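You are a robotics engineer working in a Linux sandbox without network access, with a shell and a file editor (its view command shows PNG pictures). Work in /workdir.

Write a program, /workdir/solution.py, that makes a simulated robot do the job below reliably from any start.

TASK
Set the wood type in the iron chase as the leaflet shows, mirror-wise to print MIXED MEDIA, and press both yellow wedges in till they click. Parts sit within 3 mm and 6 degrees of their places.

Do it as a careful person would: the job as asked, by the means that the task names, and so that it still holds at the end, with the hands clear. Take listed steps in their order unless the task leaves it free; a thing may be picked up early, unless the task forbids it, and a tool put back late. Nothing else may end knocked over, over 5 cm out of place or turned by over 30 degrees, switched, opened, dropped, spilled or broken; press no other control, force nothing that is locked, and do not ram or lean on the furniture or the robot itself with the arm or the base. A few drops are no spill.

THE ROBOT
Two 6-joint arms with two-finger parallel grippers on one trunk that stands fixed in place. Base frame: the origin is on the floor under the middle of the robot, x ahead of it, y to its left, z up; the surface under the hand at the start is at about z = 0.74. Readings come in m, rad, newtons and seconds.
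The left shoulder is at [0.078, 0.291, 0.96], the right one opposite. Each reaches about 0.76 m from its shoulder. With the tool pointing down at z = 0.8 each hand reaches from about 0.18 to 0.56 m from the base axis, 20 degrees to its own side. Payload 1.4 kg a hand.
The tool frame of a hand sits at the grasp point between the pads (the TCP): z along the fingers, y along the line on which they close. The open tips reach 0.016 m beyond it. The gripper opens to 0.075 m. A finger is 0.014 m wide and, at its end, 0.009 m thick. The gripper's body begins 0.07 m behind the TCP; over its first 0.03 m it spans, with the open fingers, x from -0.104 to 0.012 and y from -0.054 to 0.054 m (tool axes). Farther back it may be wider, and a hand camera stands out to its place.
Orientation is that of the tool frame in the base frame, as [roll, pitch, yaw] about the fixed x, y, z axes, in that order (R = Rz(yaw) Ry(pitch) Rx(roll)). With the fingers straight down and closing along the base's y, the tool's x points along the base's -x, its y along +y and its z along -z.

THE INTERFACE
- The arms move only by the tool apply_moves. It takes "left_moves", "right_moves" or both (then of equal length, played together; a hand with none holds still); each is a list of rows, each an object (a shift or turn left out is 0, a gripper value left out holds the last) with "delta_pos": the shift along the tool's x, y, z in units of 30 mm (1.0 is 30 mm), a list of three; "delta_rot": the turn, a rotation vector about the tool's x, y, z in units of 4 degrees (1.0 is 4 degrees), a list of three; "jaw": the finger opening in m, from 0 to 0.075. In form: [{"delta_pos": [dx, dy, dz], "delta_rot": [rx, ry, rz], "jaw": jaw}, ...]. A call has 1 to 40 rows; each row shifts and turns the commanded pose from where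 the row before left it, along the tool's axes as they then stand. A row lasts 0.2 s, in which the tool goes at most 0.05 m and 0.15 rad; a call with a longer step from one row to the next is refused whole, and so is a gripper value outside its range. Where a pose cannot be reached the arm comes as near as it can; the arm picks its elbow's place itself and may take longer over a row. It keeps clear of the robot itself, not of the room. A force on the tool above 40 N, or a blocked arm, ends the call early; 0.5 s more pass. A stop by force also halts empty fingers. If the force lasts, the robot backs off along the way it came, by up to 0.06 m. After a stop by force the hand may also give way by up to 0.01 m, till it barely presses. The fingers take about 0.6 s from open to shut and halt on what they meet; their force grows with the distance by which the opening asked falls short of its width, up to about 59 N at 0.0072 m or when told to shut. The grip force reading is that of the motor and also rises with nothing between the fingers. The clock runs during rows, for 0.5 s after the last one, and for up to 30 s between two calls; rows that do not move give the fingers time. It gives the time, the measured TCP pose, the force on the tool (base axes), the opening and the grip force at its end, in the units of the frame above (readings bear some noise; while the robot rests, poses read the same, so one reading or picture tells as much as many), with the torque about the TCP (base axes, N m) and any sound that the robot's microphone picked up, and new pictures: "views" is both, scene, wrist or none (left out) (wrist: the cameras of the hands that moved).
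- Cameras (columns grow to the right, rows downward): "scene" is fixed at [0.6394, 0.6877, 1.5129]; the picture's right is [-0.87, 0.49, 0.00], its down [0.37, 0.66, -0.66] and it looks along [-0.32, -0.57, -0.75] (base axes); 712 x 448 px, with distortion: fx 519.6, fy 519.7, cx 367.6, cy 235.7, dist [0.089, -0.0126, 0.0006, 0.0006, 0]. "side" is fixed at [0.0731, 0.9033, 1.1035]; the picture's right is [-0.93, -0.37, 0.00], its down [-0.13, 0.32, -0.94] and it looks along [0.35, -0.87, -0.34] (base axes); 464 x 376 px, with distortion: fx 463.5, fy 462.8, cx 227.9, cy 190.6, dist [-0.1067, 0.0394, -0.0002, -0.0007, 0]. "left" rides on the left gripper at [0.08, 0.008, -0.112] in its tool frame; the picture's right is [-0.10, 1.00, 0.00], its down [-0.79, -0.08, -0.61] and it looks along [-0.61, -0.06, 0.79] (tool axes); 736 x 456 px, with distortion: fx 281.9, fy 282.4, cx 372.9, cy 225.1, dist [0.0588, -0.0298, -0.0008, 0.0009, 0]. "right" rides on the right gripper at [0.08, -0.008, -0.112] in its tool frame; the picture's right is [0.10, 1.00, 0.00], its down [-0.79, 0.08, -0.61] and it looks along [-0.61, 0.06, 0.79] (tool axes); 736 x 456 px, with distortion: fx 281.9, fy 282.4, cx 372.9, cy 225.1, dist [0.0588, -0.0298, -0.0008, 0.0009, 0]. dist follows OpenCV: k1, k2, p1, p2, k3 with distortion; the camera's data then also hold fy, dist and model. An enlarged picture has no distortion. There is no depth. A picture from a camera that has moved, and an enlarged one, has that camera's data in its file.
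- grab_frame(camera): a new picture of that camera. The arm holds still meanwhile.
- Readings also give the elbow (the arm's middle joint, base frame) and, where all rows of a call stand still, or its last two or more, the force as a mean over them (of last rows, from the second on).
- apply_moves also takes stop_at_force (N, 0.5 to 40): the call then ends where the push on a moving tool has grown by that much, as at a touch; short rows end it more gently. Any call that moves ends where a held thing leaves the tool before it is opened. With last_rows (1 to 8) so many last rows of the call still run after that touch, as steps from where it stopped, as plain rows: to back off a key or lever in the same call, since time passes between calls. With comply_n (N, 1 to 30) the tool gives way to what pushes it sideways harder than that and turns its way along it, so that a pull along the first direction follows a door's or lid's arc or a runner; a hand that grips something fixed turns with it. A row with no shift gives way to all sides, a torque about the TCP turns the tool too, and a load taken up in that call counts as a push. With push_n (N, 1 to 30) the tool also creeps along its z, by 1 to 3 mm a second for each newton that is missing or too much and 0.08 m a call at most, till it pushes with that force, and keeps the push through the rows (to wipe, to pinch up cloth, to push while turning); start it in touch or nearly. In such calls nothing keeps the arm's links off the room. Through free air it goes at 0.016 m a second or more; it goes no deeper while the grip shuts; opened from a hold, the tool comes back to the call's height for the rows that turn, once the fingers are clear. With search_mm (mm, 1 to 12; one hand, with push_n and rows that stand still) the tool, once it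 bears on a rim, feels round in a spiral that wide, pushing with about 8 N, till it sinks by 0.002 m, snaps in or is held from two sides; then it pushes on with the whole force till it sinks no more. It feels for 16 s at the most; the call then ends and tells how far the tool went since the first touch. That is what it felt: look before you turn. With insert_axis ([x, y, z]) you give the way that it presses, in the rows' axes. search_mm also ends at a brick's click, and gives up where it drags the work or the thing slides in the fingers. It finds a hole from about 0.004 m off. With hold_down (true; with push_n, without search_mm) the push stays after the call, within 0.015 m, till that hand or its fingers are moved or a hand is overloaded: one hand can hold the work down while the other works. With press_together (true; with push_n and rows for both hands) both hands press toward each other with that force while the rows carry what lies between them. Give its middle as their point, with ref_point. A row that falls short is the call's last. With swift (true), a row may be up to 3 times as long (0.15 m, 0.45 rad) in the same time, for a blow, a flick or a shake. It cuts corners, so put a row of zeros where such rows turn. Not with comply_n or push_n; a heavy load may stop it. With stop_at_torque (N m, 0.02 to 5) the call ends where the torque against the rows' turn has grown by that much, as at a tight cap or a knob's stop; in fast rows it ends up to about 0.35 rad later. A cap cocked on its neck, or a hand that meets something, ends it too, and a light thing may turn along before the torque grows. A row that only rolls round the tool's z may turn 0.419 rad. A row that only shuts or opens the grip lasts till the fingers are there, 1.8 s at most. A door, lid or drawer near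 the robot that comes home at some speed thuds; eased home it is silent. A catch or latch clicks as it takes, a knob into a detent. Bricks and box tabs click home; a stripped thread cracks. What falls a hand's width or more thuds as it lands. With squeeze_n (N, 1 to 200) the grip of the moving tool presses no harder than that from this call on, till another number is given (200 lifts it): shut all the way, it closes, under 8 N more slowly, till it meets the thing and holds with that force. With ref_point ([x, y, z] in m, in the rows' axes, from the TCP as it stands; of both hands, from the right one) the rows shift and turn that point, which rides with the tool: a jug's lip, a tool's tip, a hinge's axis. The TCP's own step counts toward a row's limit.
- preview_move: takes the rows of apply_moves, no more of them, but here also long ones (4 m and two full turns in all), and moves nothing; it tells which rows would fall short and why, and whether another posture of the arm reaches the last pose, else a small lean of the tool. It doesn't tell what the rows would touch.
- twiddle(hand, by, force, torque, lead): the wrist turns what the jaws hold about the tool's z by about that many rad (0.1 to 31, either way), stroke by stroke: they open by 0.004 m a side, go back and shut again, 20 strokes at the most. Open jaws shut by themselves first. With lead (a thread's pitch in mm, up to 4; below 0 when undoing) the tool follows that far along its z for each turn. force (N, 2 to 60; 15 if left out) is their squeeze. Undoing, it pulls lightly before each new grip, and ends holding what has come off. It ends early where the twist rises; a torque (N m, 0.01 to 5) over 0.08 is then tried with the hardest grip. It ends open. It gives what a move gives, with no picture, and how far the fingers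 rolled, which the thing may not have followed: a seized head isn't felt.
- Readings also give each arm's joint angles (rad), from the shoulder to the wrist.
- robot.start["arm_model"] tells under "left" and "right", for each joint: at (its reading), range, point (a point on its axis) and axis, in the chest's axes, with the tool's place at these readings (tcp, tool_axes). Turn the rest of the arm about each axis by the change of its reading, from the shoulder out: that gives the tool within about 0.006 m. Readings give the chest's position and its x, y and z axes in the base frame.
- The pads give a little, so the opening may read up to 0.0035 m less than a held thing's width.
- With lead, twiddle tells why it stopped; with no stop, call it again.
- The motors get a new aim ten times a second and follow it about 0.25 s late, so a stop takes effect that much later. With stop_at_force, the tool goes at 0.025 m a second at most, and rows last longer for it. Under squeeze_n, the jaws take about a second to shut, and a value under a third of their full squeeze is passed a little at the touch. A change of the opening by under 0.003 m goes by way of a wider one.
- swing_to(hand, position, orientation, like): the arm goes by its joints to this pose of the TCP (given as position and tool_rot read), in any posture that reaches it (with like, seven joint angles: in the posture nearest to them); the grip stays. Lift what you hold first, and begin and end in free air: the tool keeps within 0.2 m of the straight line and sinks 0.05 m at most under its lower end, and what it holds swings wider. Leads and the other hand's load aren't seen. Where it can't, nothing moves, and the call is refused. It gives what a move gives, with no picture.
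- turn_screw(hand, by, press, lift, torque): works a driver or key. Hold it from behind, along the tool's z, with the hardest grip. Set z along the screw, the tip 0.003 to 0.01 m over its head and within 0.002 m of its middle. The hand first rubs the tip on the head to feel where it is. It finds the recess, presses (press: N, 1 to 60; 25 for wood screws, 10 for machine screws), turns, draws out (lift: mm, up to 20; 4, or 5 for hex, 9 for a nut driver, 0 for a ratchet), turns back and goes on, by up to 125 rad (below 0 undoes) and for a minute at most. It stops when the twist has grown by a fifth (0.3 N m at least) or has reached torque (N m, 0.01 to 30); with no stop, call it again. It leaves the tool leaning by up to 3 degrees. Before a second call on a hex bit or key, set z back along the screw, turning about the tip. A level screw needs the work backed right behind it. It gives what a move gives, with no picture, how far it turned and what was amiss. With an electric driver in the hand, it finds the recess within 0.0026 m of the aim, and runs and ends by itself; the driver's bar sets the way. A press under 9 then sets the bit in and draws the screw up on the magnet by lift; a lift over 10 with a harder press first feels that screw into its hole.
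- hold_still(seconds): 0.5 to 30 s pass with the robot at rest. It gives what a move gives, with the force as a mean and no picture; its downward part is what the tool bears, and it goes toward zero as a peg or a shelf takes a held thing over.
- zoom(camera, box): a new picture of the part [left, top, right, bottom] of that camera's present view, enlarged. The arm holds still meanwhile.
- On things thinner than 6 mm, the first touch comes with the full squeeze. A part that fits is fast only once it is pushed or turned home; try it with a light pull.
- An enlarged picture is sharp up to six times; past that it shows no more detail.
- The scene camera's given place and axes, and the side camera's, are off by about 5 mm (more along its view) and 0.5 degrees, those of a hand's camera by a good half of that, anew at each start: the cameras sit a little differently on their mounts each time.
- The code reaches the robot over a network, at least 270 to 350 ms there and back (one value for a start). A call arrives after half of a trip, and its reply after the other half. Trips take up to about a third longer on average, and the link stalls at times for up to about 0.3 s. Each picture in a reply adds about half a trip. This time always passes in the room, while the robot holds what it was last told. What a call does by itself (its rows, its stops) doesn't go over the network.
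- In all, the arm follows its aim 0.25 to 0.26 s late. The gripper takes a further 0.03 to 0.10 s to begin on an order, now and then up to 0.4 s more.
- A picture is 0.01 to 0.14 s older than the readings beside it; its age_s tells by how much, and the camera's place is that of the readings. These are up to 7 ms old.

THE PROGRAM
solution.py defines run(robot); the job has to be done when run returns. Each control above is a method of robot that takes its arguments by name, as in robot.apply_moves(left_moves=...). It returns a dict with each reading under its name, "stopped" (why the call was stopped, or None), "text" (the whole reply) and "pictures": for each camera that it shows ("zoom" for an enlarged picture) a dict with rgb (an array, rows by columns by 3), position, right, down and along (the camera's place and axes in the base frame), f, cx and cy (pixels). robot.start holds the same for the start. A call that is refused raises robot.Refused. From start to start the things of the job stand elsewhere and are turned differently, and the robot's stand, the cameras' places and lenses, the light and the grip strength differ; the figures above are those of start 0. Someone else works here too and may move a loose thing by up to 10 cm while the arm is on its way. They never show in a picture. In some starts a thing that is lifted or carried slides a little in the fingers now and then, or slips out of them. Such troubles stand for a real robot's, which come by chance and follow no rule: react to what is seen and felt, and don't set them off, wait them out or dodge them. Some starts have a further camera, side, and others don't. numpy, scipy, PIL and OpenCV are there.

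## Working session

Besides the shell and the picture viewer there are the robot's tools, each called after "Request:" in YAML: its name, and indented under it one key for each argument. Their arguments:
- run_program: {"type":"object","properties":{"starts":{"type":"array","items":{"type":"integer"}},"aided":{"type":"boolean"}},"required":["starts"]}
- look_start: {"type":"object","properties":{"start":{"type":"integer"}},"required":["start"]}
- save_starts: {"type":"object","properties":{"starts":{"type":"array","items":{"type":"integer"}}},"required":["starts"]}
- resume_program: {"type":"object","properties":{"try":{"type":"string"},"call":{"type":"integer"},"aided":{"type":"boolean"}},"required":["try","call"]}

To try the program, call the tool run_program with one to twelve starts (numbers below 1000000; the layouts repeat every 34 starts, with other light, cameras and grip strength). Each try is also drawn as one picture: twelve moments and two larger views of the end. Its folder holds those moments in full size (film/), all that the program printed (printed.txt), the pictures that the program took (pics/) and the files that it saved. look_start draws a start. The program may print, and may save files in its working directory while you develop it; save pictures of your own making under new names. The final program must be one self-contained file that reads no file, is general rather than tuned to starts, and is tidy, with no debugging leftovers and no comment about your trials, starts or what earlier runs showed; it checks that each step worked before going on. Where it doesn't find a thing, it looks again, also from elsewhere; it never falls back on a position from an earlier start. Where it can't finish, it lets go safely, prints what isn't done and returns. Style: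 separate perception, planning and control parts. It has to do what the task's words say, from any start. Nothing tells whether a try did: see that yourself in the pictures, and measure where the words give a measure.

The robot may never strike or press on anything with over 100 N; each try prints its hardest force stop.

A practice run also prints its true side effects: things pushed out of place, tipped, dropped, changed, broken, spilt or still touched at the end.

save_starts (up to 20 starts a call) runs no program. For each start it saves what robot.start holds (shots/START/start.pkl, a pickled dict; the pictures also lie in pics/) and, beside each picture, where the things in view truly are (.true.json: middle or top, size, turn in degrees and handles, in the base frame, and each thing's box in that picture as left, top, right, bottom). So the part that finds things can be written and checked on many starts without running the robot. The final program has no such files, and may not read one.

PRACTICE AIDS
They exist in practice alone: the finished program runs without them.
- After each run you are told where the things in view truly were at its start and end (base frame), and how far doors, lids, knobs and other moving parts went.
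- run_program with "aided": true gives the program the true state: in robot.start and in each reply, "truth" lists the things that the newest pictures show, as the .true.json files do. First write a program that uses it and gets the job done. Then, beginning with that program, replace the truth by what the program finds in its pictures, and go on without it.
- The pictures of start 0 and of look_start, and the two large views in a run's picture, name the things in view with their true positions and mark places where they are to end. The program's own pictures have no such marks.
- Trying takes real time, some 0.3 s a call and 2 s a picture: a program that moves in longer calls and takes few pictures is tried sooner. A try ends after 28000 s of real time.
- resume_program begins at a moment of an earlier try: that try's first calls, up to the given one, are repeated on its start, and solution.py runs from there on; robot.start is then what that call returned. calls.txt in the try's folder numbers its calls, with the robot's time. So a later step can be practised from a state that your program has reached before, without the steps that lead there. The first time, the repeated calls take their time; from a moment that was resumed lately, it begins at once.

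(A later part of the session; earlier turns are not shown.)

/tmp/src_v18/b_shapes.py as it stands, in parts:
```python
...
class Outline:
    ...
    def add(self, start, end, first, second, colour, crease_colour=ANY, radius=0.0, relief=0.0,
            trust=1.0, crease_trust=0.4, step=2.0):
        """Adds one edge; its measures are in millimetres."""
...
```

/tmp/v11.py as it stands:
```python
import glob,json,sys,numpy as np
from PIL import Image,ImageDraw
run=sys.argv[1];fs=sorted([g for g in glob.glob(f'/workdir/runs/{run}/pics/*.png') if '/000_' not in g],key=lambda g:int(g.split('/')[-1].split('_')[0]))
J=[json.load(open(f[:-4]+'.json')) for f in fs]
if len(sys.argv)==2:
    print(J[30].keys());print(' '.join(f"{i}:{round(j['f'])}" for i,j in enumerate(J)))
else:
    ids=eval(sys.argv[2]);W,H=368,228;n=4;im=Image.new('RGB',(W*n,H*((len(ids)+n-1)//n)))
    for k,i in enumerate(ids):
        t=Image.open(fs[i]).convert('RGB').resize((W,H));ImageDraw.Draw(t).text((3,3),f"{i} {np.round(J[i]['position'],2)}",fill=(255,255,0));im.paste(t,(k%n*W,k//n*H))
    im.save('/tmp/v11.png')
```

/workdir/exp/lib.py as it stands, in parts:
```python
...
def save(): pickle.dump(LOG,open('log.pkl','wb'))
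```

Request:
run_program:
  starts: [4345,4380,4415,4450,4485,4520,4555,4590,4625,4660]

```text
start 4345: the program ran to its end; ended at 1266 s after 577 calls; force stops 0; side effects: none; picture: runs/075_start4345/film.png
truly, at the start (base frame, m): iron chase middle [0.482, 0.1, 0.754], turned -90.0 degrees; letter m block middle [0.361, 0.336, 0.754], turned 95.0 degrees; letter i block middle [0.534, -0.082, 0.758], turned 105.0 degrees; letter x block middle [0.531, 0.506, 0.755], turned 129.0 degrees; letter e block middle [0.358, -0.221, 0.752], turned 10.0 degrees; letter d block middle [0.628, 0.411, 0.758], turned -11.0 degrees; red diamond block middle [0.48, -0.215, 0.758], turned -114.0 degrees; blue star block middle [0.523, -0.142, 0.758], turned 3.0 degrees; letter m block middle [0.406, 0.456, 0.758], turned -138.0 degrees; letter e block middle [0.654, -0.231, 0.758], turned 120.0 degrees; letter d block middle [0.357, 0.074, 0.754], turned -122.0 degrees; letter i block middle [0.552, -0.261, 0.758], turned -79.0 degrees; letter a block middle [0.596, 0.169, 0.758], turned 77.0 degrees; spacing bar middle [0.657, 0.036, 0.752], turned 103.0 degrees; yellow wedge middle [0.523, 0.26, 0.756], turned -64.0 degrees; yellow wedge middle [0.454, -0.07, 0.756], turned 148.0 degrees
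truly, at the end (base frame, m): iron chase middle [0.483, 0.1, 0.754], turned -90.0 degrees; letter m block middle [0.512, 0.024, 0.763], turned -90.0 degrees; letter i block middle [0.512, 0.05, 0.763], turned 90.0 degrees; letter x block middle [0.512, 0.074, 0.763], turned 90.0 degrees; letter e block middle [0.453, 0.085, 0.763], turned -90.0 degrees; letter d block middle [0.453, 0.112, 0.763], turned -90.0 degrees; red diamond block middle [0.512, 0.159, 0.763], turned -90.0 degrees; blue star block middle [0.453, 0.021, 0.763], turned 90.0 degrees; letter m block middle [0.453, 0.055, 0.763], turned -90.0 degrees; letter e block middle [0.512, 0.101, 0.763], turned -90.0 degrees; letter d block middle [0.512, 0.128, 0.763], turned -90.0 degrees; letter i block middle [0.453, 0.134, 0.763], turned -90.0 degrees; letter a block middle [0.453, 0.159, 0.763], turned -90.0 degrees; spacing bar middle [0.483, 0.099, 0.757], turned 90.0 degrees; yellow wedge middle [0.512, 0.185, 0.762], turned 90.0 degrees; yellow wedge middle [0.453, 0.185, 0.762], turned 91.0 degrees
Setback: the letter E is not where it was.
Setback: the fingers do not get around the spacing bar.
Setback: the letter E lies otherwise than thought.
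The type is set and both wedges have clicked.

start 4380: the program ran to its end; ended at 1228 s after 528 calls; force stops 0; side effects: none; picture: runs/075_start4380/film.png
truly, at the start (base frame, m): iron chase middle [0.512, -0.045, 0.754], turned -92.0 degrees; letter m block middle [0.302, 0.385, 0.752], turned -9.0 degrees; letter i block middle [0.321, 0.01, 0.755], turned -132.0 degrees; letter x block middle [0.563, 0.361, 0.758], turned -178.0 degrees; letter e block middle [0.594, -0.187, 0.758], turned 94.0 degrees; letter d block middle [0.488, 0.487, 0.758], turned -124.0 degrees; red diamond block middle [0.319, -0.191, 0.756], turned -43.0 degrees; blue star block middle [0.474, -0.205, 0.758], turned -56.0 degrees; letter m block middle [0.615, 0.293, 0.758], turned 2.0 degrees; letter e block middle [0.388, -0.194, 0.758], turned -45.0 degrees; letter d block middle [0.309, 0.261, 0.755], turned 120.0 degrees; letter i block middle [0.429, -0.273, 0.758], turned 39.0 degrees; letter a block middle [0.38, 0.332, 0.758], turned 39.0 degrees; spacing bar middle [0.624, -0.018, 0.752], turned -97.0 degrees; yellow wedge middle [0.324, 0.124, 0.755], turned -51.0 degrees; yellow wedge middle [0.5, -0.352, 0.75], turned -22.0 degrees
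truly, at the end (base frame, m): iron chase middle [0.513, -0.046, 0.754], turned -92.0 degrees; letter m block middle [0.539, -0.123, 0.763], turned -92.0 degrees; letter i block middle [0.54, -0.096, 0.763], turned -92.0 degrees; letter x block middle [0.541, -0.073, 0.763], turned -92.0 degrees; letter e block middle [0.483, -0.059, 0.763], turned -93.0 degrees; letter d block middle [0.484, -0.032, 0.763], turned -93.0 degrees; red diamond block middle [0.545, 0.012, 0.763], turned 87.0 degrees; blue star block middle [0.48, -0.123, 0.763], turned 87.0 degrees; letter m block middle [0.481, -0.089, 0.763], turned -93.0 degrees; letter e block middle [0.542, -0.045, 0.763], turned -92.0 degrees; letter d block middle [0.543, -0.019, 0.763], turned -93.0 degrees; letter i block middle [0.485, -0.01, 0.763], turned 87.0 degrees; letter a block middle [0.486, 0.015, 0.763], turned -93.0 degrees; spacing bar middle [0.513, -0.046, 0.757], turned -93.0 degrees; yellow wedge middle [0.546, 0.039, 0.762], turned 88.0 degrees; yellow wedge middle [0.487, 0.041, 0.762], turned -92.0 degrees
Setback: the yellow wedge does not sit right.
The type is set and both wedges have clicked.

start 4415: the program ran to its end; ended at 933 s after 468 calls; force stops 0; side effects: none; picture: runs/075_start4415/film.png
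truly, at the start (base frame, m): iron chase middle [0.432, 0.125, 0.754], turned -17.0 degrees; letter m block middle [0.464, 0.423, 0.758], turned 96.0 degrees; letter i block middle [0.35, -0.159, 0.758], turned -80.0 degrees; letter x block middle [0.387, 0.406, 0.758], turned 156.0 degrees; letter e block middle [0.59, 0.247, 0.758], turned 165.0 degrees; letter d block middle [0.608, 0.336, 0.758], turned -90.0 degrees; red diamond block middle [0.382, -0.091, 0.758], turned -100.0 degrees; blue star block middle [0.438, -0.271, 0.758], turned -85.0 degrees; letter m block middle [0.59, 0.414, 0.758], turned -21.0 degrees; letter e block middle [0.571, -0.176, 0.758], turned -112.0 degrees; letter d block middle [0.403, -0.03, 0.758], turned 25.0 degrees; letter i block middle [0.531, -0.267, 0.758], turned 66.0 degrees; letter a block middle [0.467, 0.498, 0.756], turned -161.0 degrees; spacing bar middle [0.601, 0.032, 0.752], turned -102.0 degrees; yellow wedge middle [0.463, 0.33, 0.756], turned 89.0 degrees; yellow wedge middle [0.493, -0.046, 0.756], turned 168.0 degrees
truly, at the end (base frame, m): iron chase middle [0.433, 0.125, 0.754], turned -17.0 degrees; letter m block middle [0.514, 0.132, 0.763], turned -17.0 degrees; letter i block middle [0.488, 0.14, 0.763], turned -17.0 degrees; letter x block middle [0.466, 0.146, 0.763], turned 163.0 degrees; letter e block middle [0.439, 0.154, 0.763], turned -17.0 degrees; letter d block middle [0.412, 0.101, 0.763], turned -17.0 degrees; red diamond block middle [0.384, 0.171, 0.763], turned -17.0 degrees; blue star block middle [0.499, 0.075, 0.763], turned -17.0 degrees; letter m block middle [0.467, 0.084, 0.763], turned -17.0 degrees; letter e block middle [0.438, 0.093, 0.763], turned -17.0 degrees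; letter d block middle [0.414, 0.162, 0.763], turned -17.0 degrees; letter i block middle [0.391, 0.107, 0.763], turned -17.0 degrees; letter a block middle [0.367, 0.114, 0.763], turned -17.0 degrees; spacing bar middle [0.433, 0.125, 0.757], turned 163.0 degrees; yellow wedge middle [0.359, 0.178, 0.762], turned -16.0 degrees; yellow wedge middle [0.342, 0.122, 0.762], turned 163.0 degrees
Setback: the letter D is not where it was.
The type is set and both wedges have clicked.

start 4450: the program ran to its end; ended at 1039 s after 503 calls; force stops 0; side effects: none; picture: runs/075_start4450/film.png
truly, at the start (base frame, m): iron chase middle [0.332, 0.05, 0.754], turned -90.0 degrees; letter m block middle [0.298, 0.411, 0.758], turned 166.0 degrees; letter i block middle [0.521, -0.145, 0.758], turned -178.0 degrees; letter x block middle [0.233, 0.415, 0.758], turned -66.0 degrees; letter e block middle [0.212, -0.023, 0.752], turned 13.0 degrees; letter d block middle [0.488, 0.367, 0.758], turned -15.0 degrees; red diamond block middle [0.416, -0.195, 0.758], turned -87.0 degrees; blue star block middle [0.222, 0.045, 0.756], turned -103.0 degrees; letter m block middle [0.4, 0.217, 0.758], turned 93.0 degrees; letter e block middle [0.339, -0.146, 0.758], turned 82.0 degrees; letter d block middle [0.346, 0.32, 0.758], turned 93.0 degrees; letter i block middle [0.196, -0.083, 0.752], turned 9.0 degrees; letter a block middle [0.434, 0.391, 0.758], turned -5.0 degrees; spacing bar middle [0.505, 0.056, 0.752], turned -114.0 degrees; yellow wedge middle [0.512, 0.302, 0.756], turned -49.0 degrees; yellow wedge middle [0.479, -0.216, 0.756], turned 96.0 degrees
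truly, at the end (base frame, m): iron chase middle [0.333, 0.05, 0.754], turned -90.0 degrees; letter m block middle [0.303, 0.005, 0.763], turned -90.0 degrees; letter i block middle [0.362, 0.0, 0.763], turned -90.0 degrees; letter x block middle [0.362, 0.024, 0.763], turned -90.0 degrees; letter e block middle [0.303, 0.035, 0.763], turned -90.0 degrees; letter d block middle [0.303, 0.062, 0.763], turned -90.0 degrees; red diamond block middle [0.362, 0.109, 0.763], turned -90.0 degrees; blue star block middle [0.303, -0.029, 0.763], turned -90.0 degrees; letter m block middle [0.362, -0.026, 0.763], turned -90.0 degrees; letter e block middle [0.362, 0.051, 0.763], turned -90.0 degrees; letter d block middle [0.362, 0.078, 0.763], turned -90.0 degrees; letter i block middle [0.303, 0.084, 0.763], turned 90.0 degrees; letter a block middle [0.303, 0.109, 0.763], turned -90.0 degrees; spacing bar middle [0.333, 0.05, 0.757], turned -90.0 degrees; yellow wedge middle [0.362, 0.135, 0.762], turned -90.0 degrees; yellow wedge middle [0.303, 0.135, 0.762], turned -91.0 degrees
The type is set and both wedges have clicked.

start 4485: the program ran to its end; ended at 873 s after 420 calls; force stops 0; side effects: none; picture: runs/075_start4485/film.png
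truly, at the start (base frame, m): iron chase middle [0.332, -0.05, 0.754], turned -90.0 degrees; letter m block middle [0.223, -0.048, 0.756], turned -111.0 degrees; letter i block middle [0.508, -0.418, 0.758], turned -146.0 degrees; letter x block middle [0.219, 0.038, 0.755], turned 151.0 degrees; letter e block middle [0.289, -0.405, 0.758], turned -153.0 degrees; letter d block middle [0.403, 0.277, 0.758], turned -151.0 degrees; red diamond block middle [0.245, -0.336, 0.758], turned 34.0 degrees; blue star block middle [0.256, -0.249, 0.758], turned 15.0 degrees; letter m block middle [0.284, 0.28, 0.758], turned -1.0 degrees; letter e block middle [0.438, -0.449, 0.756], turned -151.0 degrees; letter d block middle [0.296, 0.125, 0.758], turned -32.0 degrees; letter i block middle [0.482, -0.327, 0.758], turned 73.0 degrees; letter a block middle [0.31, 0.338, 0.758], turned 112.0 degrees; spacing bar middle [0.439, 0.027, 0.752], turned -82.0 degrees; yellow wedge middle [0.233, 0.217, 0.756], turned -31.0 degrees; yellow wedge middle [0.428, -0.335, 0.756], turned -136.0 degrees
truly, at the end (base frame, m): iron chase middle [0.333, -0.051, 0.754], turned -90.0 degrees; letter m block middle [0.303, -0.095, 0.763], turned -90.0 degrees; letter i block middle [0.362, -0.1, 0.763], turned -90.0 degrees; letter x block middle [0.362, -0.076, 0.763], turned -90.0 degrees; letter e block middle [0.303, -0.065, 0.763], turned -90.0 degrees; letter d block middle [0.303, -0.038, 0.763], turned -90.0 degrees; red diamond block middle [0.362, 0.009, 0.763], turned 90.0 degrees; blue star block middle [0.303, -0.129, 0.763], turned 90.0 degrees; letter m block middle [0.362, -0.126, 0.763], turned -90.0 degrees; letter e block middle [0.362, -0.049, 0.763], turned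 -90.0 degrees; letter d block middle [0.362, -0.022, 0.763], turned -90.0 degrees; letter i block middle [0.303, -0.016, 0.763], turned 90.0 degrees; letter a block middle [0.304, 0.009, 0.763], turned -90.0 degrees; spacing bar middle [0.333, -0.051, 0.757], turned -90.0 degrees; yellow wedge middle [0.303, 0.035, 0.762], turned 90.0 degrees; yellow wedge middle [0.362, 0.035, 0.762], turned -89.0 degrees
Setback: the letter D is not where it was.
Setback: the yellow wedge lies otherwise than thought.
Setback: the yellow wedge lies otherwise than thought.
The type is set and both wedges have clicked.

start 4520: the program ran to its end; ended at 932 s after 417 calls; force stops 0; side effects: none; picture: runs/075_start4520/film.png
truly, at the start (base frame, m): iron chase middle [0.423, -0.007, 0.754], turned -91.0 degrees; letter m block middle [0.44, 0.382, 0.758], turned 76.0 degrees; letter i block middle [0.616, -0.159, 0.758], turned -83.0 degrees; letter x block middle [0.303, 0.039, 0.752], turned -14.0 degrees; letter e block middle [0.375, -0.371, 0.758], turned 163.0 degrees; letter d block middle [0.32, 0.312, 0.756], turned 33.0 degrees; red diamond block middle [0.43, -0.401, 0.757], turned 17.0 degrees; blue star block middle [0.366, 0.167, 0.758], turned -61.0 degrees; letter m block middle [0.443, 0.201, 0.758], turned -42.0 degrees; letter e block middle [0.545, -0.28, 0.758], turned 112.0 degrees; letter d block middle [0.434, 0.298, 0.758], turned 3.0 degrees; letter i block middle [0.298, -0.246, 0.748], turned 0.0 degrees; letter a block middle [0.538, 0.345, 0.758], turned 103.0 degrees; spacing bar middle [0.57, 0.043, 0.752], turned -104.0 degrees; yellow wedge middle [0.502, 0.231, 0.756], turned 16.0 degrees; yellow wedge middle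 [0.403, -0.246, 0.756], turned -69.0 degrees
truly, at the end (base frame, m): iron chase middle [0.423, -0.008, 0.754], turned -91.0 degrees; letter m block middle [0.393, -0.052, 0.763], turned -91.0 degrees; letter i block middle [0.394, 0.028, 0.763], turned -91.0 degrees; letter x block middle [0.452, -0.034, 0.763], turned 89.0 degrees; letter e block middle [0.453, -0.006, 0.763], turned -91.0 degrees; letter d block middle [0.453, 0.02, 0.763], turned -91.0 degrees; red diamond block middle [0.454, 0.051, 0.763], turned 89.0 degrees; blue star block middle [0.393, -0.085, 0.763], turned -91.0 degrees; letter m block middle [0.452, -0.084, 0.763], turned -91.0 degrees; letter e block middle [0.394, -0.021, 0.763], turned -91.0 degrees; letter d block middle [0.394, 0.005, 0.763], turned -91.0 degrees; letter i block middle [0.452, -0.057, 0.763], turned 89.0 degrees; letter a block middle [0.395, 0.053, 0.763], turned -91.0 degrees; spacing bar middle [0.423, -0.008, 0.757], turned -91.0 degrees; yellow wedge middle [0.454, 0.078, 0.762], turned -91.0 degrees; yellow wedge middle [0.395, 0.078, 0.762], turned 89.0 degrees
The type is set and both wedges have clicked.

start 4555: the program ran to its end; ended at 908 s after 419 calls; force stops 0; side effects: none; picture: runs/075_start4555/film.png
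truly, at the start (base frame, m): iron chase middle [0.332, 0.0, 0.754], turned -90.0 degrees; letter m block middle [0.423, 0.356, 0.758], turned -85.0 degrees; letter i block middle [0.534, -0.131, 0.758], turned 31.0 degrees; letter x block middle [0.276, 0.249, 0.758], turned -95.0 degrees; letter e block middle [0.487, -0.302, 0.758], turned 126.0 degrees; letter d block middle [0.222, 0.315, 0.756], turned 58.0 degrees; red diamond block middle [0.276, -0.368, 0.758], turned -117.0 degrees; blue star block middle [0.418, -0.286, 0.758], turned -53.0 degrees; letter m block middle [0.205, -0.094, 0.752], turned -4.0 degrees; letter e block middle [0.523, -0.191, 0.758], turned 134.0 degrees; letter d block middle [0.226, 0.012, 0.756], turned -171.0 degrees; letter i block middle [0.462, -0.385, 0.758], turned 163.0 degrees; letter a block middle [0.333, 0.353, 0.758], turned 78.0 degrees; spacing bar middle [0.436, 0.288, 0.752], turned 1.0 degrees; yellow wedge middle [0.469, 0.198, 0.756], turned 164.0 degrees; yellow wedge middle [0.26, -0.281, 0.756], turned -69.0 degrees
truly, at the end (base frame, m): iron chase middle [0.333, -0.001, 0.754], turned -90.0 degrees; letter m block middle [0.362, -0.076, 0.763], turned -90.0 degrees; letter i block middle [0.303, 0.034, 0.763], turned 90.0 degrees; letter x block middle [0.362, -0.026, 0.763], turned 90.0 degrees; letter e block middle [0.362, 0.001, 0.763], turned -90.0 degrees; letter d block middle [0.303, 0.012, 0.763], turned -90.0 degrees; red diamond block middle [0.362, 0.059, 0.763], turned 90.0 degrees; blue star block middle [0.303, -0.079, 0.763], turned 90.0 degrees; letter m block middle [0.303, -0.045, 0.763], turned -90.0 degrees; letter e block middle [0.303, -0.015, 0.763], turned -90.0 degrees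; letter d block middle [0.362, 0.028, 0.763], turned -90.0 degrees; letter i block middle [0.362, -0.05, 0.763], turned -90.0 degrees; letter a block middle [0.303, 0.059, 0.763], turned -90.0 degrees; spacing bar middle [0.332, 0.0, 0.757], turned -90.0 degrees; yellow wedge middle [0.362, 0.085, 0.762], turned 90.0 degrees; yellow wedge middle [0.303, 0.085, 0.762], turned 90.0 degrees
Setback: the letter E is not where it was.
The type is set and both wedges have clicked.

start 4590: the program ran to its end; ended at 873 s after 369 calls; force stops 0; side effects: none; picture: runs/075_start4590/film.png
truly, at the start (base frame, m): iron chase middle [0.386, 0.06, 0.754], turned -84.0 degrees; letter m block middle [0.368, 0.458, 0.755], turned -37.0 degrees; letter i block middle [0.256, -0.009, 0.752], turned 72.0 degrees; letter x block middle [0.349, 0.359, 0.758], turned -149.0 degrees; letter e block middle [0.34, -0.17, 0.758], turned -106.0 degrees; letter d block middle [0.267, 0.359, 0.755], turned 93.0 degrees; red diamond block middle [0.326, -0.253, 0.758], turned 75.0 degrees; blue star block middle [0.4, -0.32, 0.758], turned 39.0 degrees; letter m block middle [0.276, 0.228, 0.757], turned -39.0 degrees; letter e block middle [0.533, -0.123, 0.758], turned -31.0 degrees; letter d block middle [0.554, 0.283, 0.758], turned -19.0 degrees; letter i block middle [0.468, -0.251, 0.758], turned -148.0 degrees; letter a block middle [0.48, 0.419, 0.758], turned -44.0 degrees; spacing bar middle [0.54, -0.001, 0.752], turned -61.0 degrees; yellow wedge middle [0.557, 0.207, 0.756], turned 40.0 degrees; yellow wedge middle [0.516, -0.241, 0.756], turned 146.0 degrees
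truly, at the end (base frame, m): iron chase middle [0.387, 0.06, 0.754], turned -84.0 degrees; letter m block middle [0.424, -0.013, 0.763], turned -84.0 degrees; letter i block middle [0.354, 0.091, 0.763], turned 96.0 degrees; letter x block middle [0.419, 0.037, 0.763], turned 96.0 degrees; letter e block middle [0.416, 0.064, 0.763], turned -84.0 degrees; letter d block middle [0.413, 0.091, 0.763], turned -84.0 degrees; red diamond block middle [0.41, 0.122, 0.763], turned 96.0 degrees; blue star block middle [0.366, -0.021, 0.763], turned 96.0 degrees; letter m block middle [0.362, 0.012, 0.763], turned -84.0 degrees; letter e block middle [0.359, 0.042, 0.763], turned -84.0 degrees; letter d block middle [0.356, 0.069, 0.763], turned -84.0 degrees; letter i block middle [0.421, 0.014, 0.763], turned -84.0 degrees; letter a block middle [0.351, 0.116, 0.763], turned -84.0 degrees; spacing bar middle [0.387, 0.059, 0.757], turned -84.0 degrees; yellow wedge middle [0.407, 0.148, 0.762], turned -84.0 degrees; yellow wedge middle [0.348, 0.142, 0.762], turned -84.0 degrees
The type is set and both wedges have clicked.

start 4625: the program ran to its end; ended at 967 s after 429 calls; force stops 0; side effects: none; picture: runs/075_start4625/film.png
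truly, at the start (base frame, m): iron chase middle [0.382, 0.05, 0.754], turned -90.0 degrees; letter m block middle [0.395, 0.439, 0.758], turned 8.0 degrees; letter i block middle [0.27, 0.031, 0.755], turned 138.0 degrees; letter x block middle [0.25, 0.165, 0.752], turned 8.0 degrees; letter e block middle [0.556, -0.109, 0.758], turned 12.0 degrees; letter d block middle [0.384, 0.259, 0.758], turned 74.0 degrees; red diamond block middle [0.531, -0.327, 0.758], turned 168.0 degrees; blue star block middle [0.548, -0.237, 0.758], turned -59.0 degrees; letter m block middle [0.273, 0.283, 0.756], turned -157.0 degrees; letter e block middle [0.346, -0.196, 0.758], turned 24.0 degrees; letter d block middle [0.489, 0.069, 0.758], turned -95.0 degrees; letter i block middle [0.346, -0.253, 0.758], turned -39.0 degrees; letter a block middle [0.579, 0.3, 0.758], turned -154.0 degrees; spacing bar middle [0.558, 0.094, 0.752], turned 92.0 degrees; yellow wedge middle [0.258, 0.113, 0.75], turned -53.0 degrees; yellow wedge middle [0.439, -0.241, 0.756], turned -109.0 degrees
truly, at the end (base frame, m): iron chase middle [0.383, 0.049, 0.754], turned -90.0 degrees; letter m block middle [0.412, -0.026, 0.763], turned -90.0 degrees; letter i block middle [0.353, 0.084, 0.763], turned 90.0 degrees; letter x block middle [0.412, 0.024, 0.763], turned -90.0 degrees; letter e block middle [0.353, 0.035, 0.763], turned -90.0 degrees; letter d block middle [0.412, 0.078, 0.763], turned -90.0 degrees; red diamond block middle [0.412, 0.109, 0.763], turned -90.0 degrees; blue star block middle [0.353, -0.029, 0.763], turned -90.0 degrees; letter m block middle [0.353, 0.005, 0.763], turned -90.0 degrees; letter e block middle [0.412, 0.051, 0.763], turned -90.0 degrees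; letter d block middle [0.353, 0.062, 0.763], turned -90.0 degrees; letter i block middle [0.412, 0.0, 0.763], turned 90.0 degrees; letter a block middle [0.353, 0.109, 0.763], turned -90.0 degrees; spacing bar middle [0.383, 0.05, 0.757], turned -90.0 degrees; yellow wedge middle [0.412, 0.135, 0.762], turned 90.0 degrees; yellow wedge middle [0.353, 0.135, 0.762], turned -91.0 degrees
Setback: the fingers do not get around the letter D.
The type is set and both wedges have clicked.

start 4660: the program ran to its end; ended at 959 s after 434 calls; force stops 0; side effects: none; picture: runs/075_start4660/film.png
truly, at the start (base frame, m): iron chase middle [0.429, -0.038, 0.754], turned -90.0 degrees; letter m block middle [0.39, 0.123, 0.758], turned 112.0 degrees; letter i block middle [0.338, -0.345, 0.758], turned 155.0 degrees; letter x block middle [0.487, 0.358, 0.757], turned -107.0 degrees; letter e block middle [0.589, -0.317, 0.758], turned 100.0 degrees; letter d block middle [0.403, 0.321, 0.758], turned -168.0 degrees; red diamond block middle [0.338, -0.199, 0.758], turned 11.0 degrees; blue star block middle [0.323, 0.028, 0.757], turned 124.0 degrees; letter m block middle [0.383, 0.254, 0.758], turned 105.0 degrees; letter e block middle [0.453, -0.412, 0.758], turned 86.0 degrees; letter d block middle [0.322, 0.186, 0.756], turned -117.0 degrees; letter i block middle [0.4, -0.379, 0.758], turned 33.0 degrees; letter a block middle [0.492, 0.306, 0.758], turned 75.0 degrees; spacing bar middle [0.549, 0.068, 0.752], turned 94.0 degrees; yellow wedge middle [0.585, 0.198, 0.756], turned -13.0 degrees; yellow wedge middle [0.598, -0.259, 0.756], turned -84.0 degrees
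truly, at the end (base frame, m): iron chase middle [0.429, -0.038, 0.754], turned -90.0 degrees; letter m block middle [0.459, -0.114, 0.763], turned -90.0 degrees; letter i block middle [0.459, -0.088, 0.763], turned -90.0 degrees; letter x block middle [0.459, -0.064, 0.763], turned 90.0 degrees; letter e block middle [0.4, -0.052, 0.763], turned -90.0 degrees; letter d block middle [0.4, -0.026, 0.763], turned -90.0 degrees; red diamond block middle [0.459, 0.021, 0.763], turned 90.0 degrees; blue star block middle [0.399, -0.116, 0.763], turned 90.0 degrees; letter m block middle [0.4, -0.083, 0.763], turned -90.0 degrees; letter e block middle [0.459, -0.037, 0.763], turned -90.0 degrees; letter d block middle [0.459, -0.01, 0.763], turned -90.0 degrees; letter i block middle [0.4, -0.003, 0.763], turned 90.0 degrees; letter a block middle [0.4, 0.022, 0.763], turned -90.0 degrees; spacing bar middle [0.429, -0.039, 0.757], turned 89.0 degrees; yellow wedge middle [0.459, 0.047, 0.762], turned -90.0 degrees; yellow wedge middle [0.4, 0.047, 0.762], turned -90.0 degrees
Setback: the letter E is not where it was.
The type is set and both wedges have clicked.
```

```bash
cd /workdir; export OMP_NUM_THREADS=1 OPENBLAS_NUM_THREADS=1
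cat > /tmp/chk.py <<'EOF'
import numpy as np
# chase; m i x e d diamond star m e d i a bar wedge wedge  (x y yaw, mm / degrees; z read off separately)
D={4345:"483 100 -90;512 24 -90;512 50 90;512 74 90;453 85 -90;453 112 -90;512 159 -90;453 21 90;453 55 -90;512 101 -90;512 128 -90;453 134 -90;453 159 -90;483 99 90;512 185 90;453 185 91",
4380:"513 -46 -92;539 -123 -92;540 -96 -92;541 -73 -92;483 -59 -93;484 -32 -93;545 12 87;480 -123 87;481 -89 -93;542 -45 -92;543 -19 -93;485 -10 87;486 15 -93;513 -46 -93;546 39 88;487 41 -92",
4415:"433 125 -17;514 132 -17;488 140 -17;466 146 163;439 154 -17;412 101 -17;384 171 -17;499 75 -17;467 84 -17;438 93 -17;414 162 -17;391 107 -17;367 114 -17;433 125 163;359 178 -16;342 122 163",
4450:"333 50 -90;303 5 -90;362 0 -90;362 24 -90;303 35 -90;303 62 -90;362 109 -90;303 -29 -90;362 -26 -90;362 51 -90;362 78 -90;303 84 90;303 109 -90;333 50 -90;362 135 -90;303 135 -91",
4485:"333 -51 -90;303 -95 -90;362 -100 -90;362 -76 -90;303 -65 -90;303 -38 -90;362 9 90;303 -129 90;362 -126 -90;362 -49 -90;362 -22 -90;303 -16 90;304 9 -90;333 -51 -90;303 35 90;362 35 -89",
4520:"423 -8 -91;393 -52 -91;394 28 -91;452 -34 89;453 -6 -91;453 20 -91;454 51 89;393 -85 -91;452 -84 -91;394 -21 -91;394 5 -91;452 -57 89;395 53 -91;423 -8 -91;454 78 -91;395 78 89",
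4555:"333 -1 -90;362 -76 -90;303 34 90;362 -26 90;362 1 -90;303 12 -90;362 59 90;303 -79 90;303 -45 -90;303 -15 -90;362 28 -90;362 -50 -90;303 59 -90;332 0 -90;362 85 90;303 85 90",
4590:"387 60 -84;424 -13 -84;354 91 96;419 37 96;416 64 -84;413 91 -84;410 122 96;366 -21 96;362 12 -84;359 42 -84;356 69 -84;421 14 -84;351 116 -84;387 59 -84;407 148 -84;348 142 -84",
4625:"383 49 -90;412 -26 -90;353 84 90;412 24 -90;353 35 -90;412 78 -90;412 109 -90;353 -29 -90;353 5 -90;412 51 -90;353 62 -90;412 0 90;353 109 -90;383 50 -90;412 135 90;353 135 -91",
4660:"429 -38 -90;459 -114 -90;459 -88 -90;459 -64 90;400 -52 -90;400 -26 -90;459 21 90;399 -116 90;400 -83 -90;459 -37 -90;459 -10 -90;400 -3 90;400 22 -90;429 -39 89;459 47 -90;400 47 -90"}
names="M I X E D dia star M E D I A bar W W".split();sym={'I','X','dia','star','bar','W'}
def row(ks,y):
    w=dict(M=36,I=17,X=30,E=25,D=28,dia=34,star=31,A=33,W=16);e=94.4;o=[]
    for k in ks.split(): o.append((k,e-w[k]/2,y));e-=w[k]+.15
    return o
P=row("M I X E D dia W",29.5)+row("star M E D I A W",-29.5)+[('bar',0,0)]
for s,t in D.items():
    v=np.array([q.split() for q in t.split(';')],float);a=np.radians(v[0,2]);R=np.array([[np.cos(a),-np.sin(a)],[np.sin(a),np.cos(a)]])
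    L=(v[1:,:2]-v[0,:2])@R;used=set();dm=am=0
    for n,l,y in zip(names,L,v[1:,2]-v[0,2]):
        d,j=min((np.hypot(l[0]-x,l[1]-yy),j) for j,(k,x,yy) in enumerate(P) if k==n);used.add(j);per=180 if n in sym else 360
        dm=max(dm,d);am=max(am,abs((y+per/2)%per-per/2))
    print(s,len(used),'places; worst %.1f mm %.0f deg'%(dm,am))
EOF
python3 /tmp/chk.py
python3 - <<'EOF'
import glob
from PIL import Image,ImageDraw
runs=sorted(glob.glob('/workdir/runs/075_*'));im=Image.new('RGB',(368*4,228*5))
for k,r in enumerate(runs):
    fs=sorted(glob.glob(r+'/pics/*.png'),key=lambda g:int(g.split('/')[-1].split('_')[0]))[-2:]
    for j,f in enumerate(fs):
        t=Image.open(f).convert('RGB').resize((368,228));ImageDraw.Draw(t).text((3,3),r[-4:],fill=(255,255,0));n=2*k+j;im.paste(t,(n%4*368,n//4*228))
im.save('/tmp/ends.png')
EOF
N=$(ls runs/075_start4380/pics/*.png | grep -v /000_ | wc -l); python3 /tmp/v11.py 075_start4380 "range($N-28,$N)"
```

```text
4345 15 places; worst 1.0 mm 1 deg
4380 15 places; worst 1.7 mm 1 deg
4415 15 places; worst 1.8 mm 1 deg
4450 15 places; worst 1.0 mm 1 deg
4485 15 places; worst 1.6 mm 1 deg
4520 15 places; worst 2.0 mm 0 deg
4555 15 places; worst 1.6 mm 0 deg
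4590 15 places; worst 1.3 mm 0 deg
4625 15 places; worst 1.6 mm 1 deg
4660 15 places; worst 1.0 mm 1 deg
```

View /tmp/ends.png

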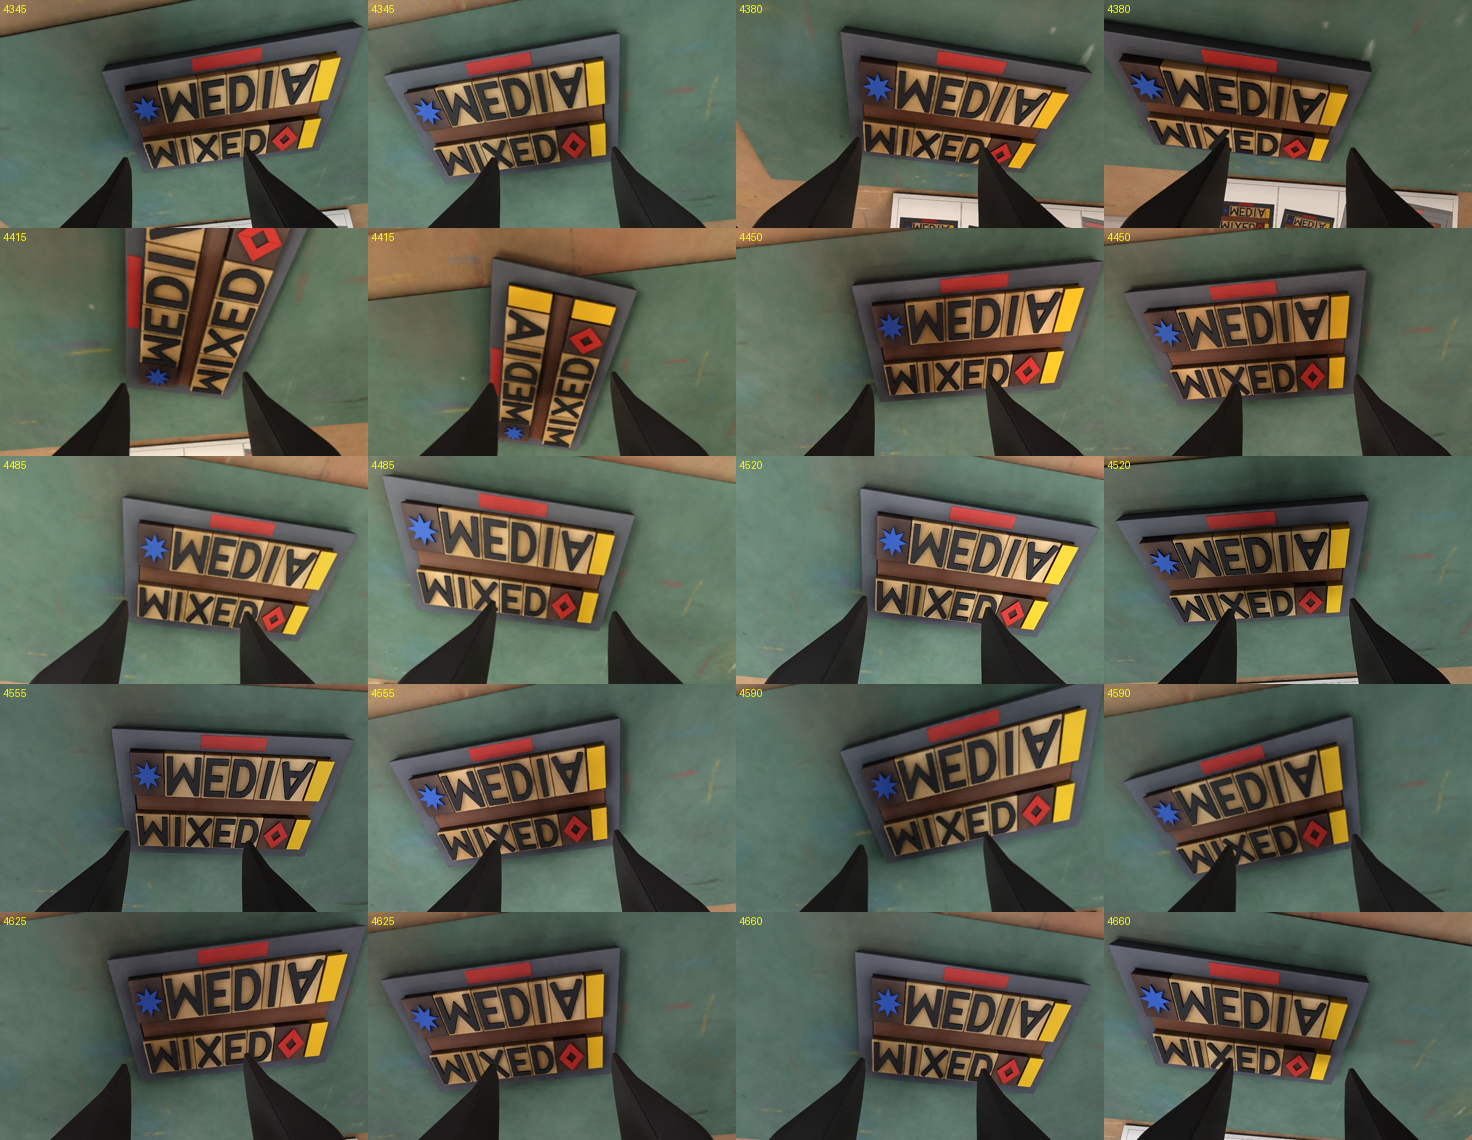

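View /tmp/v11.png

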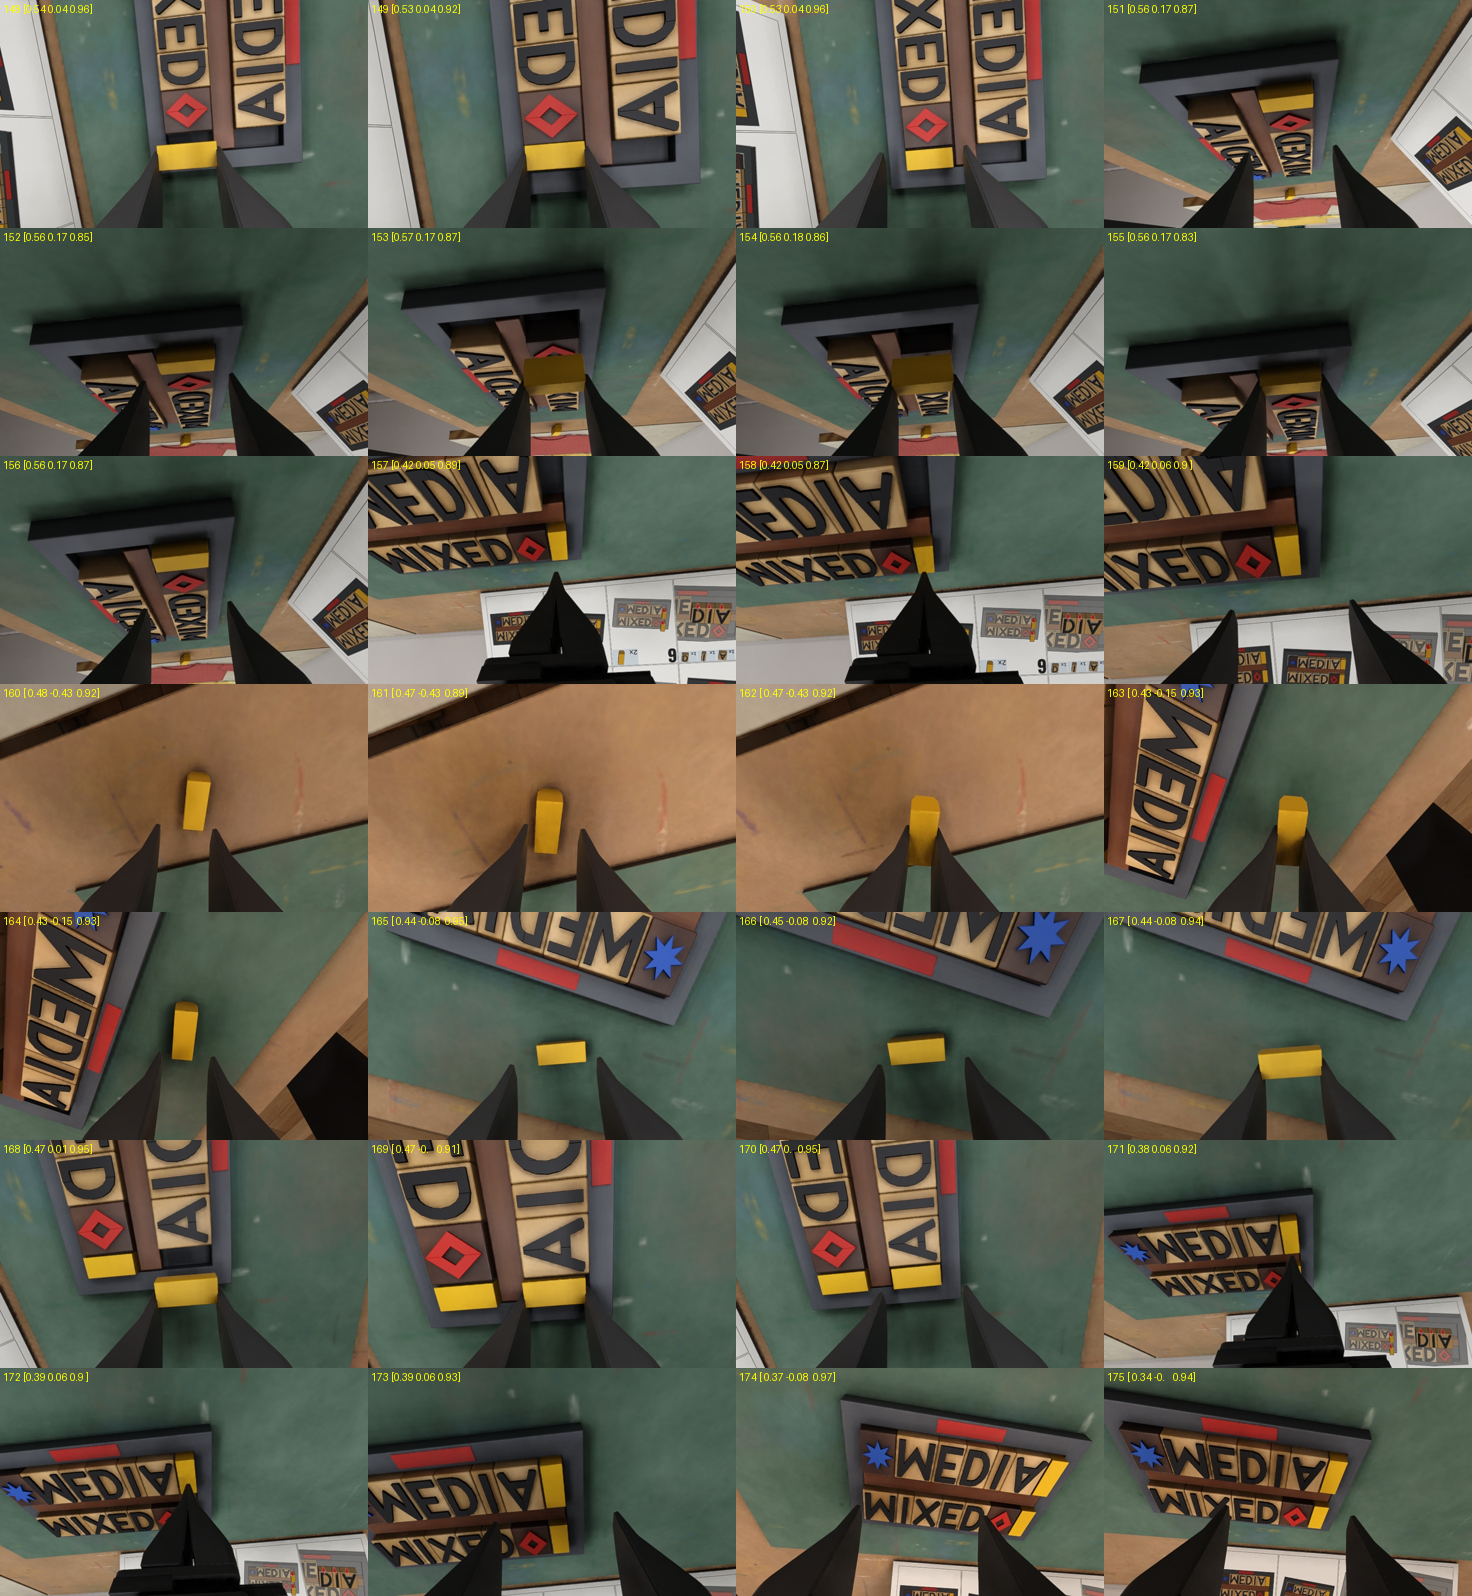

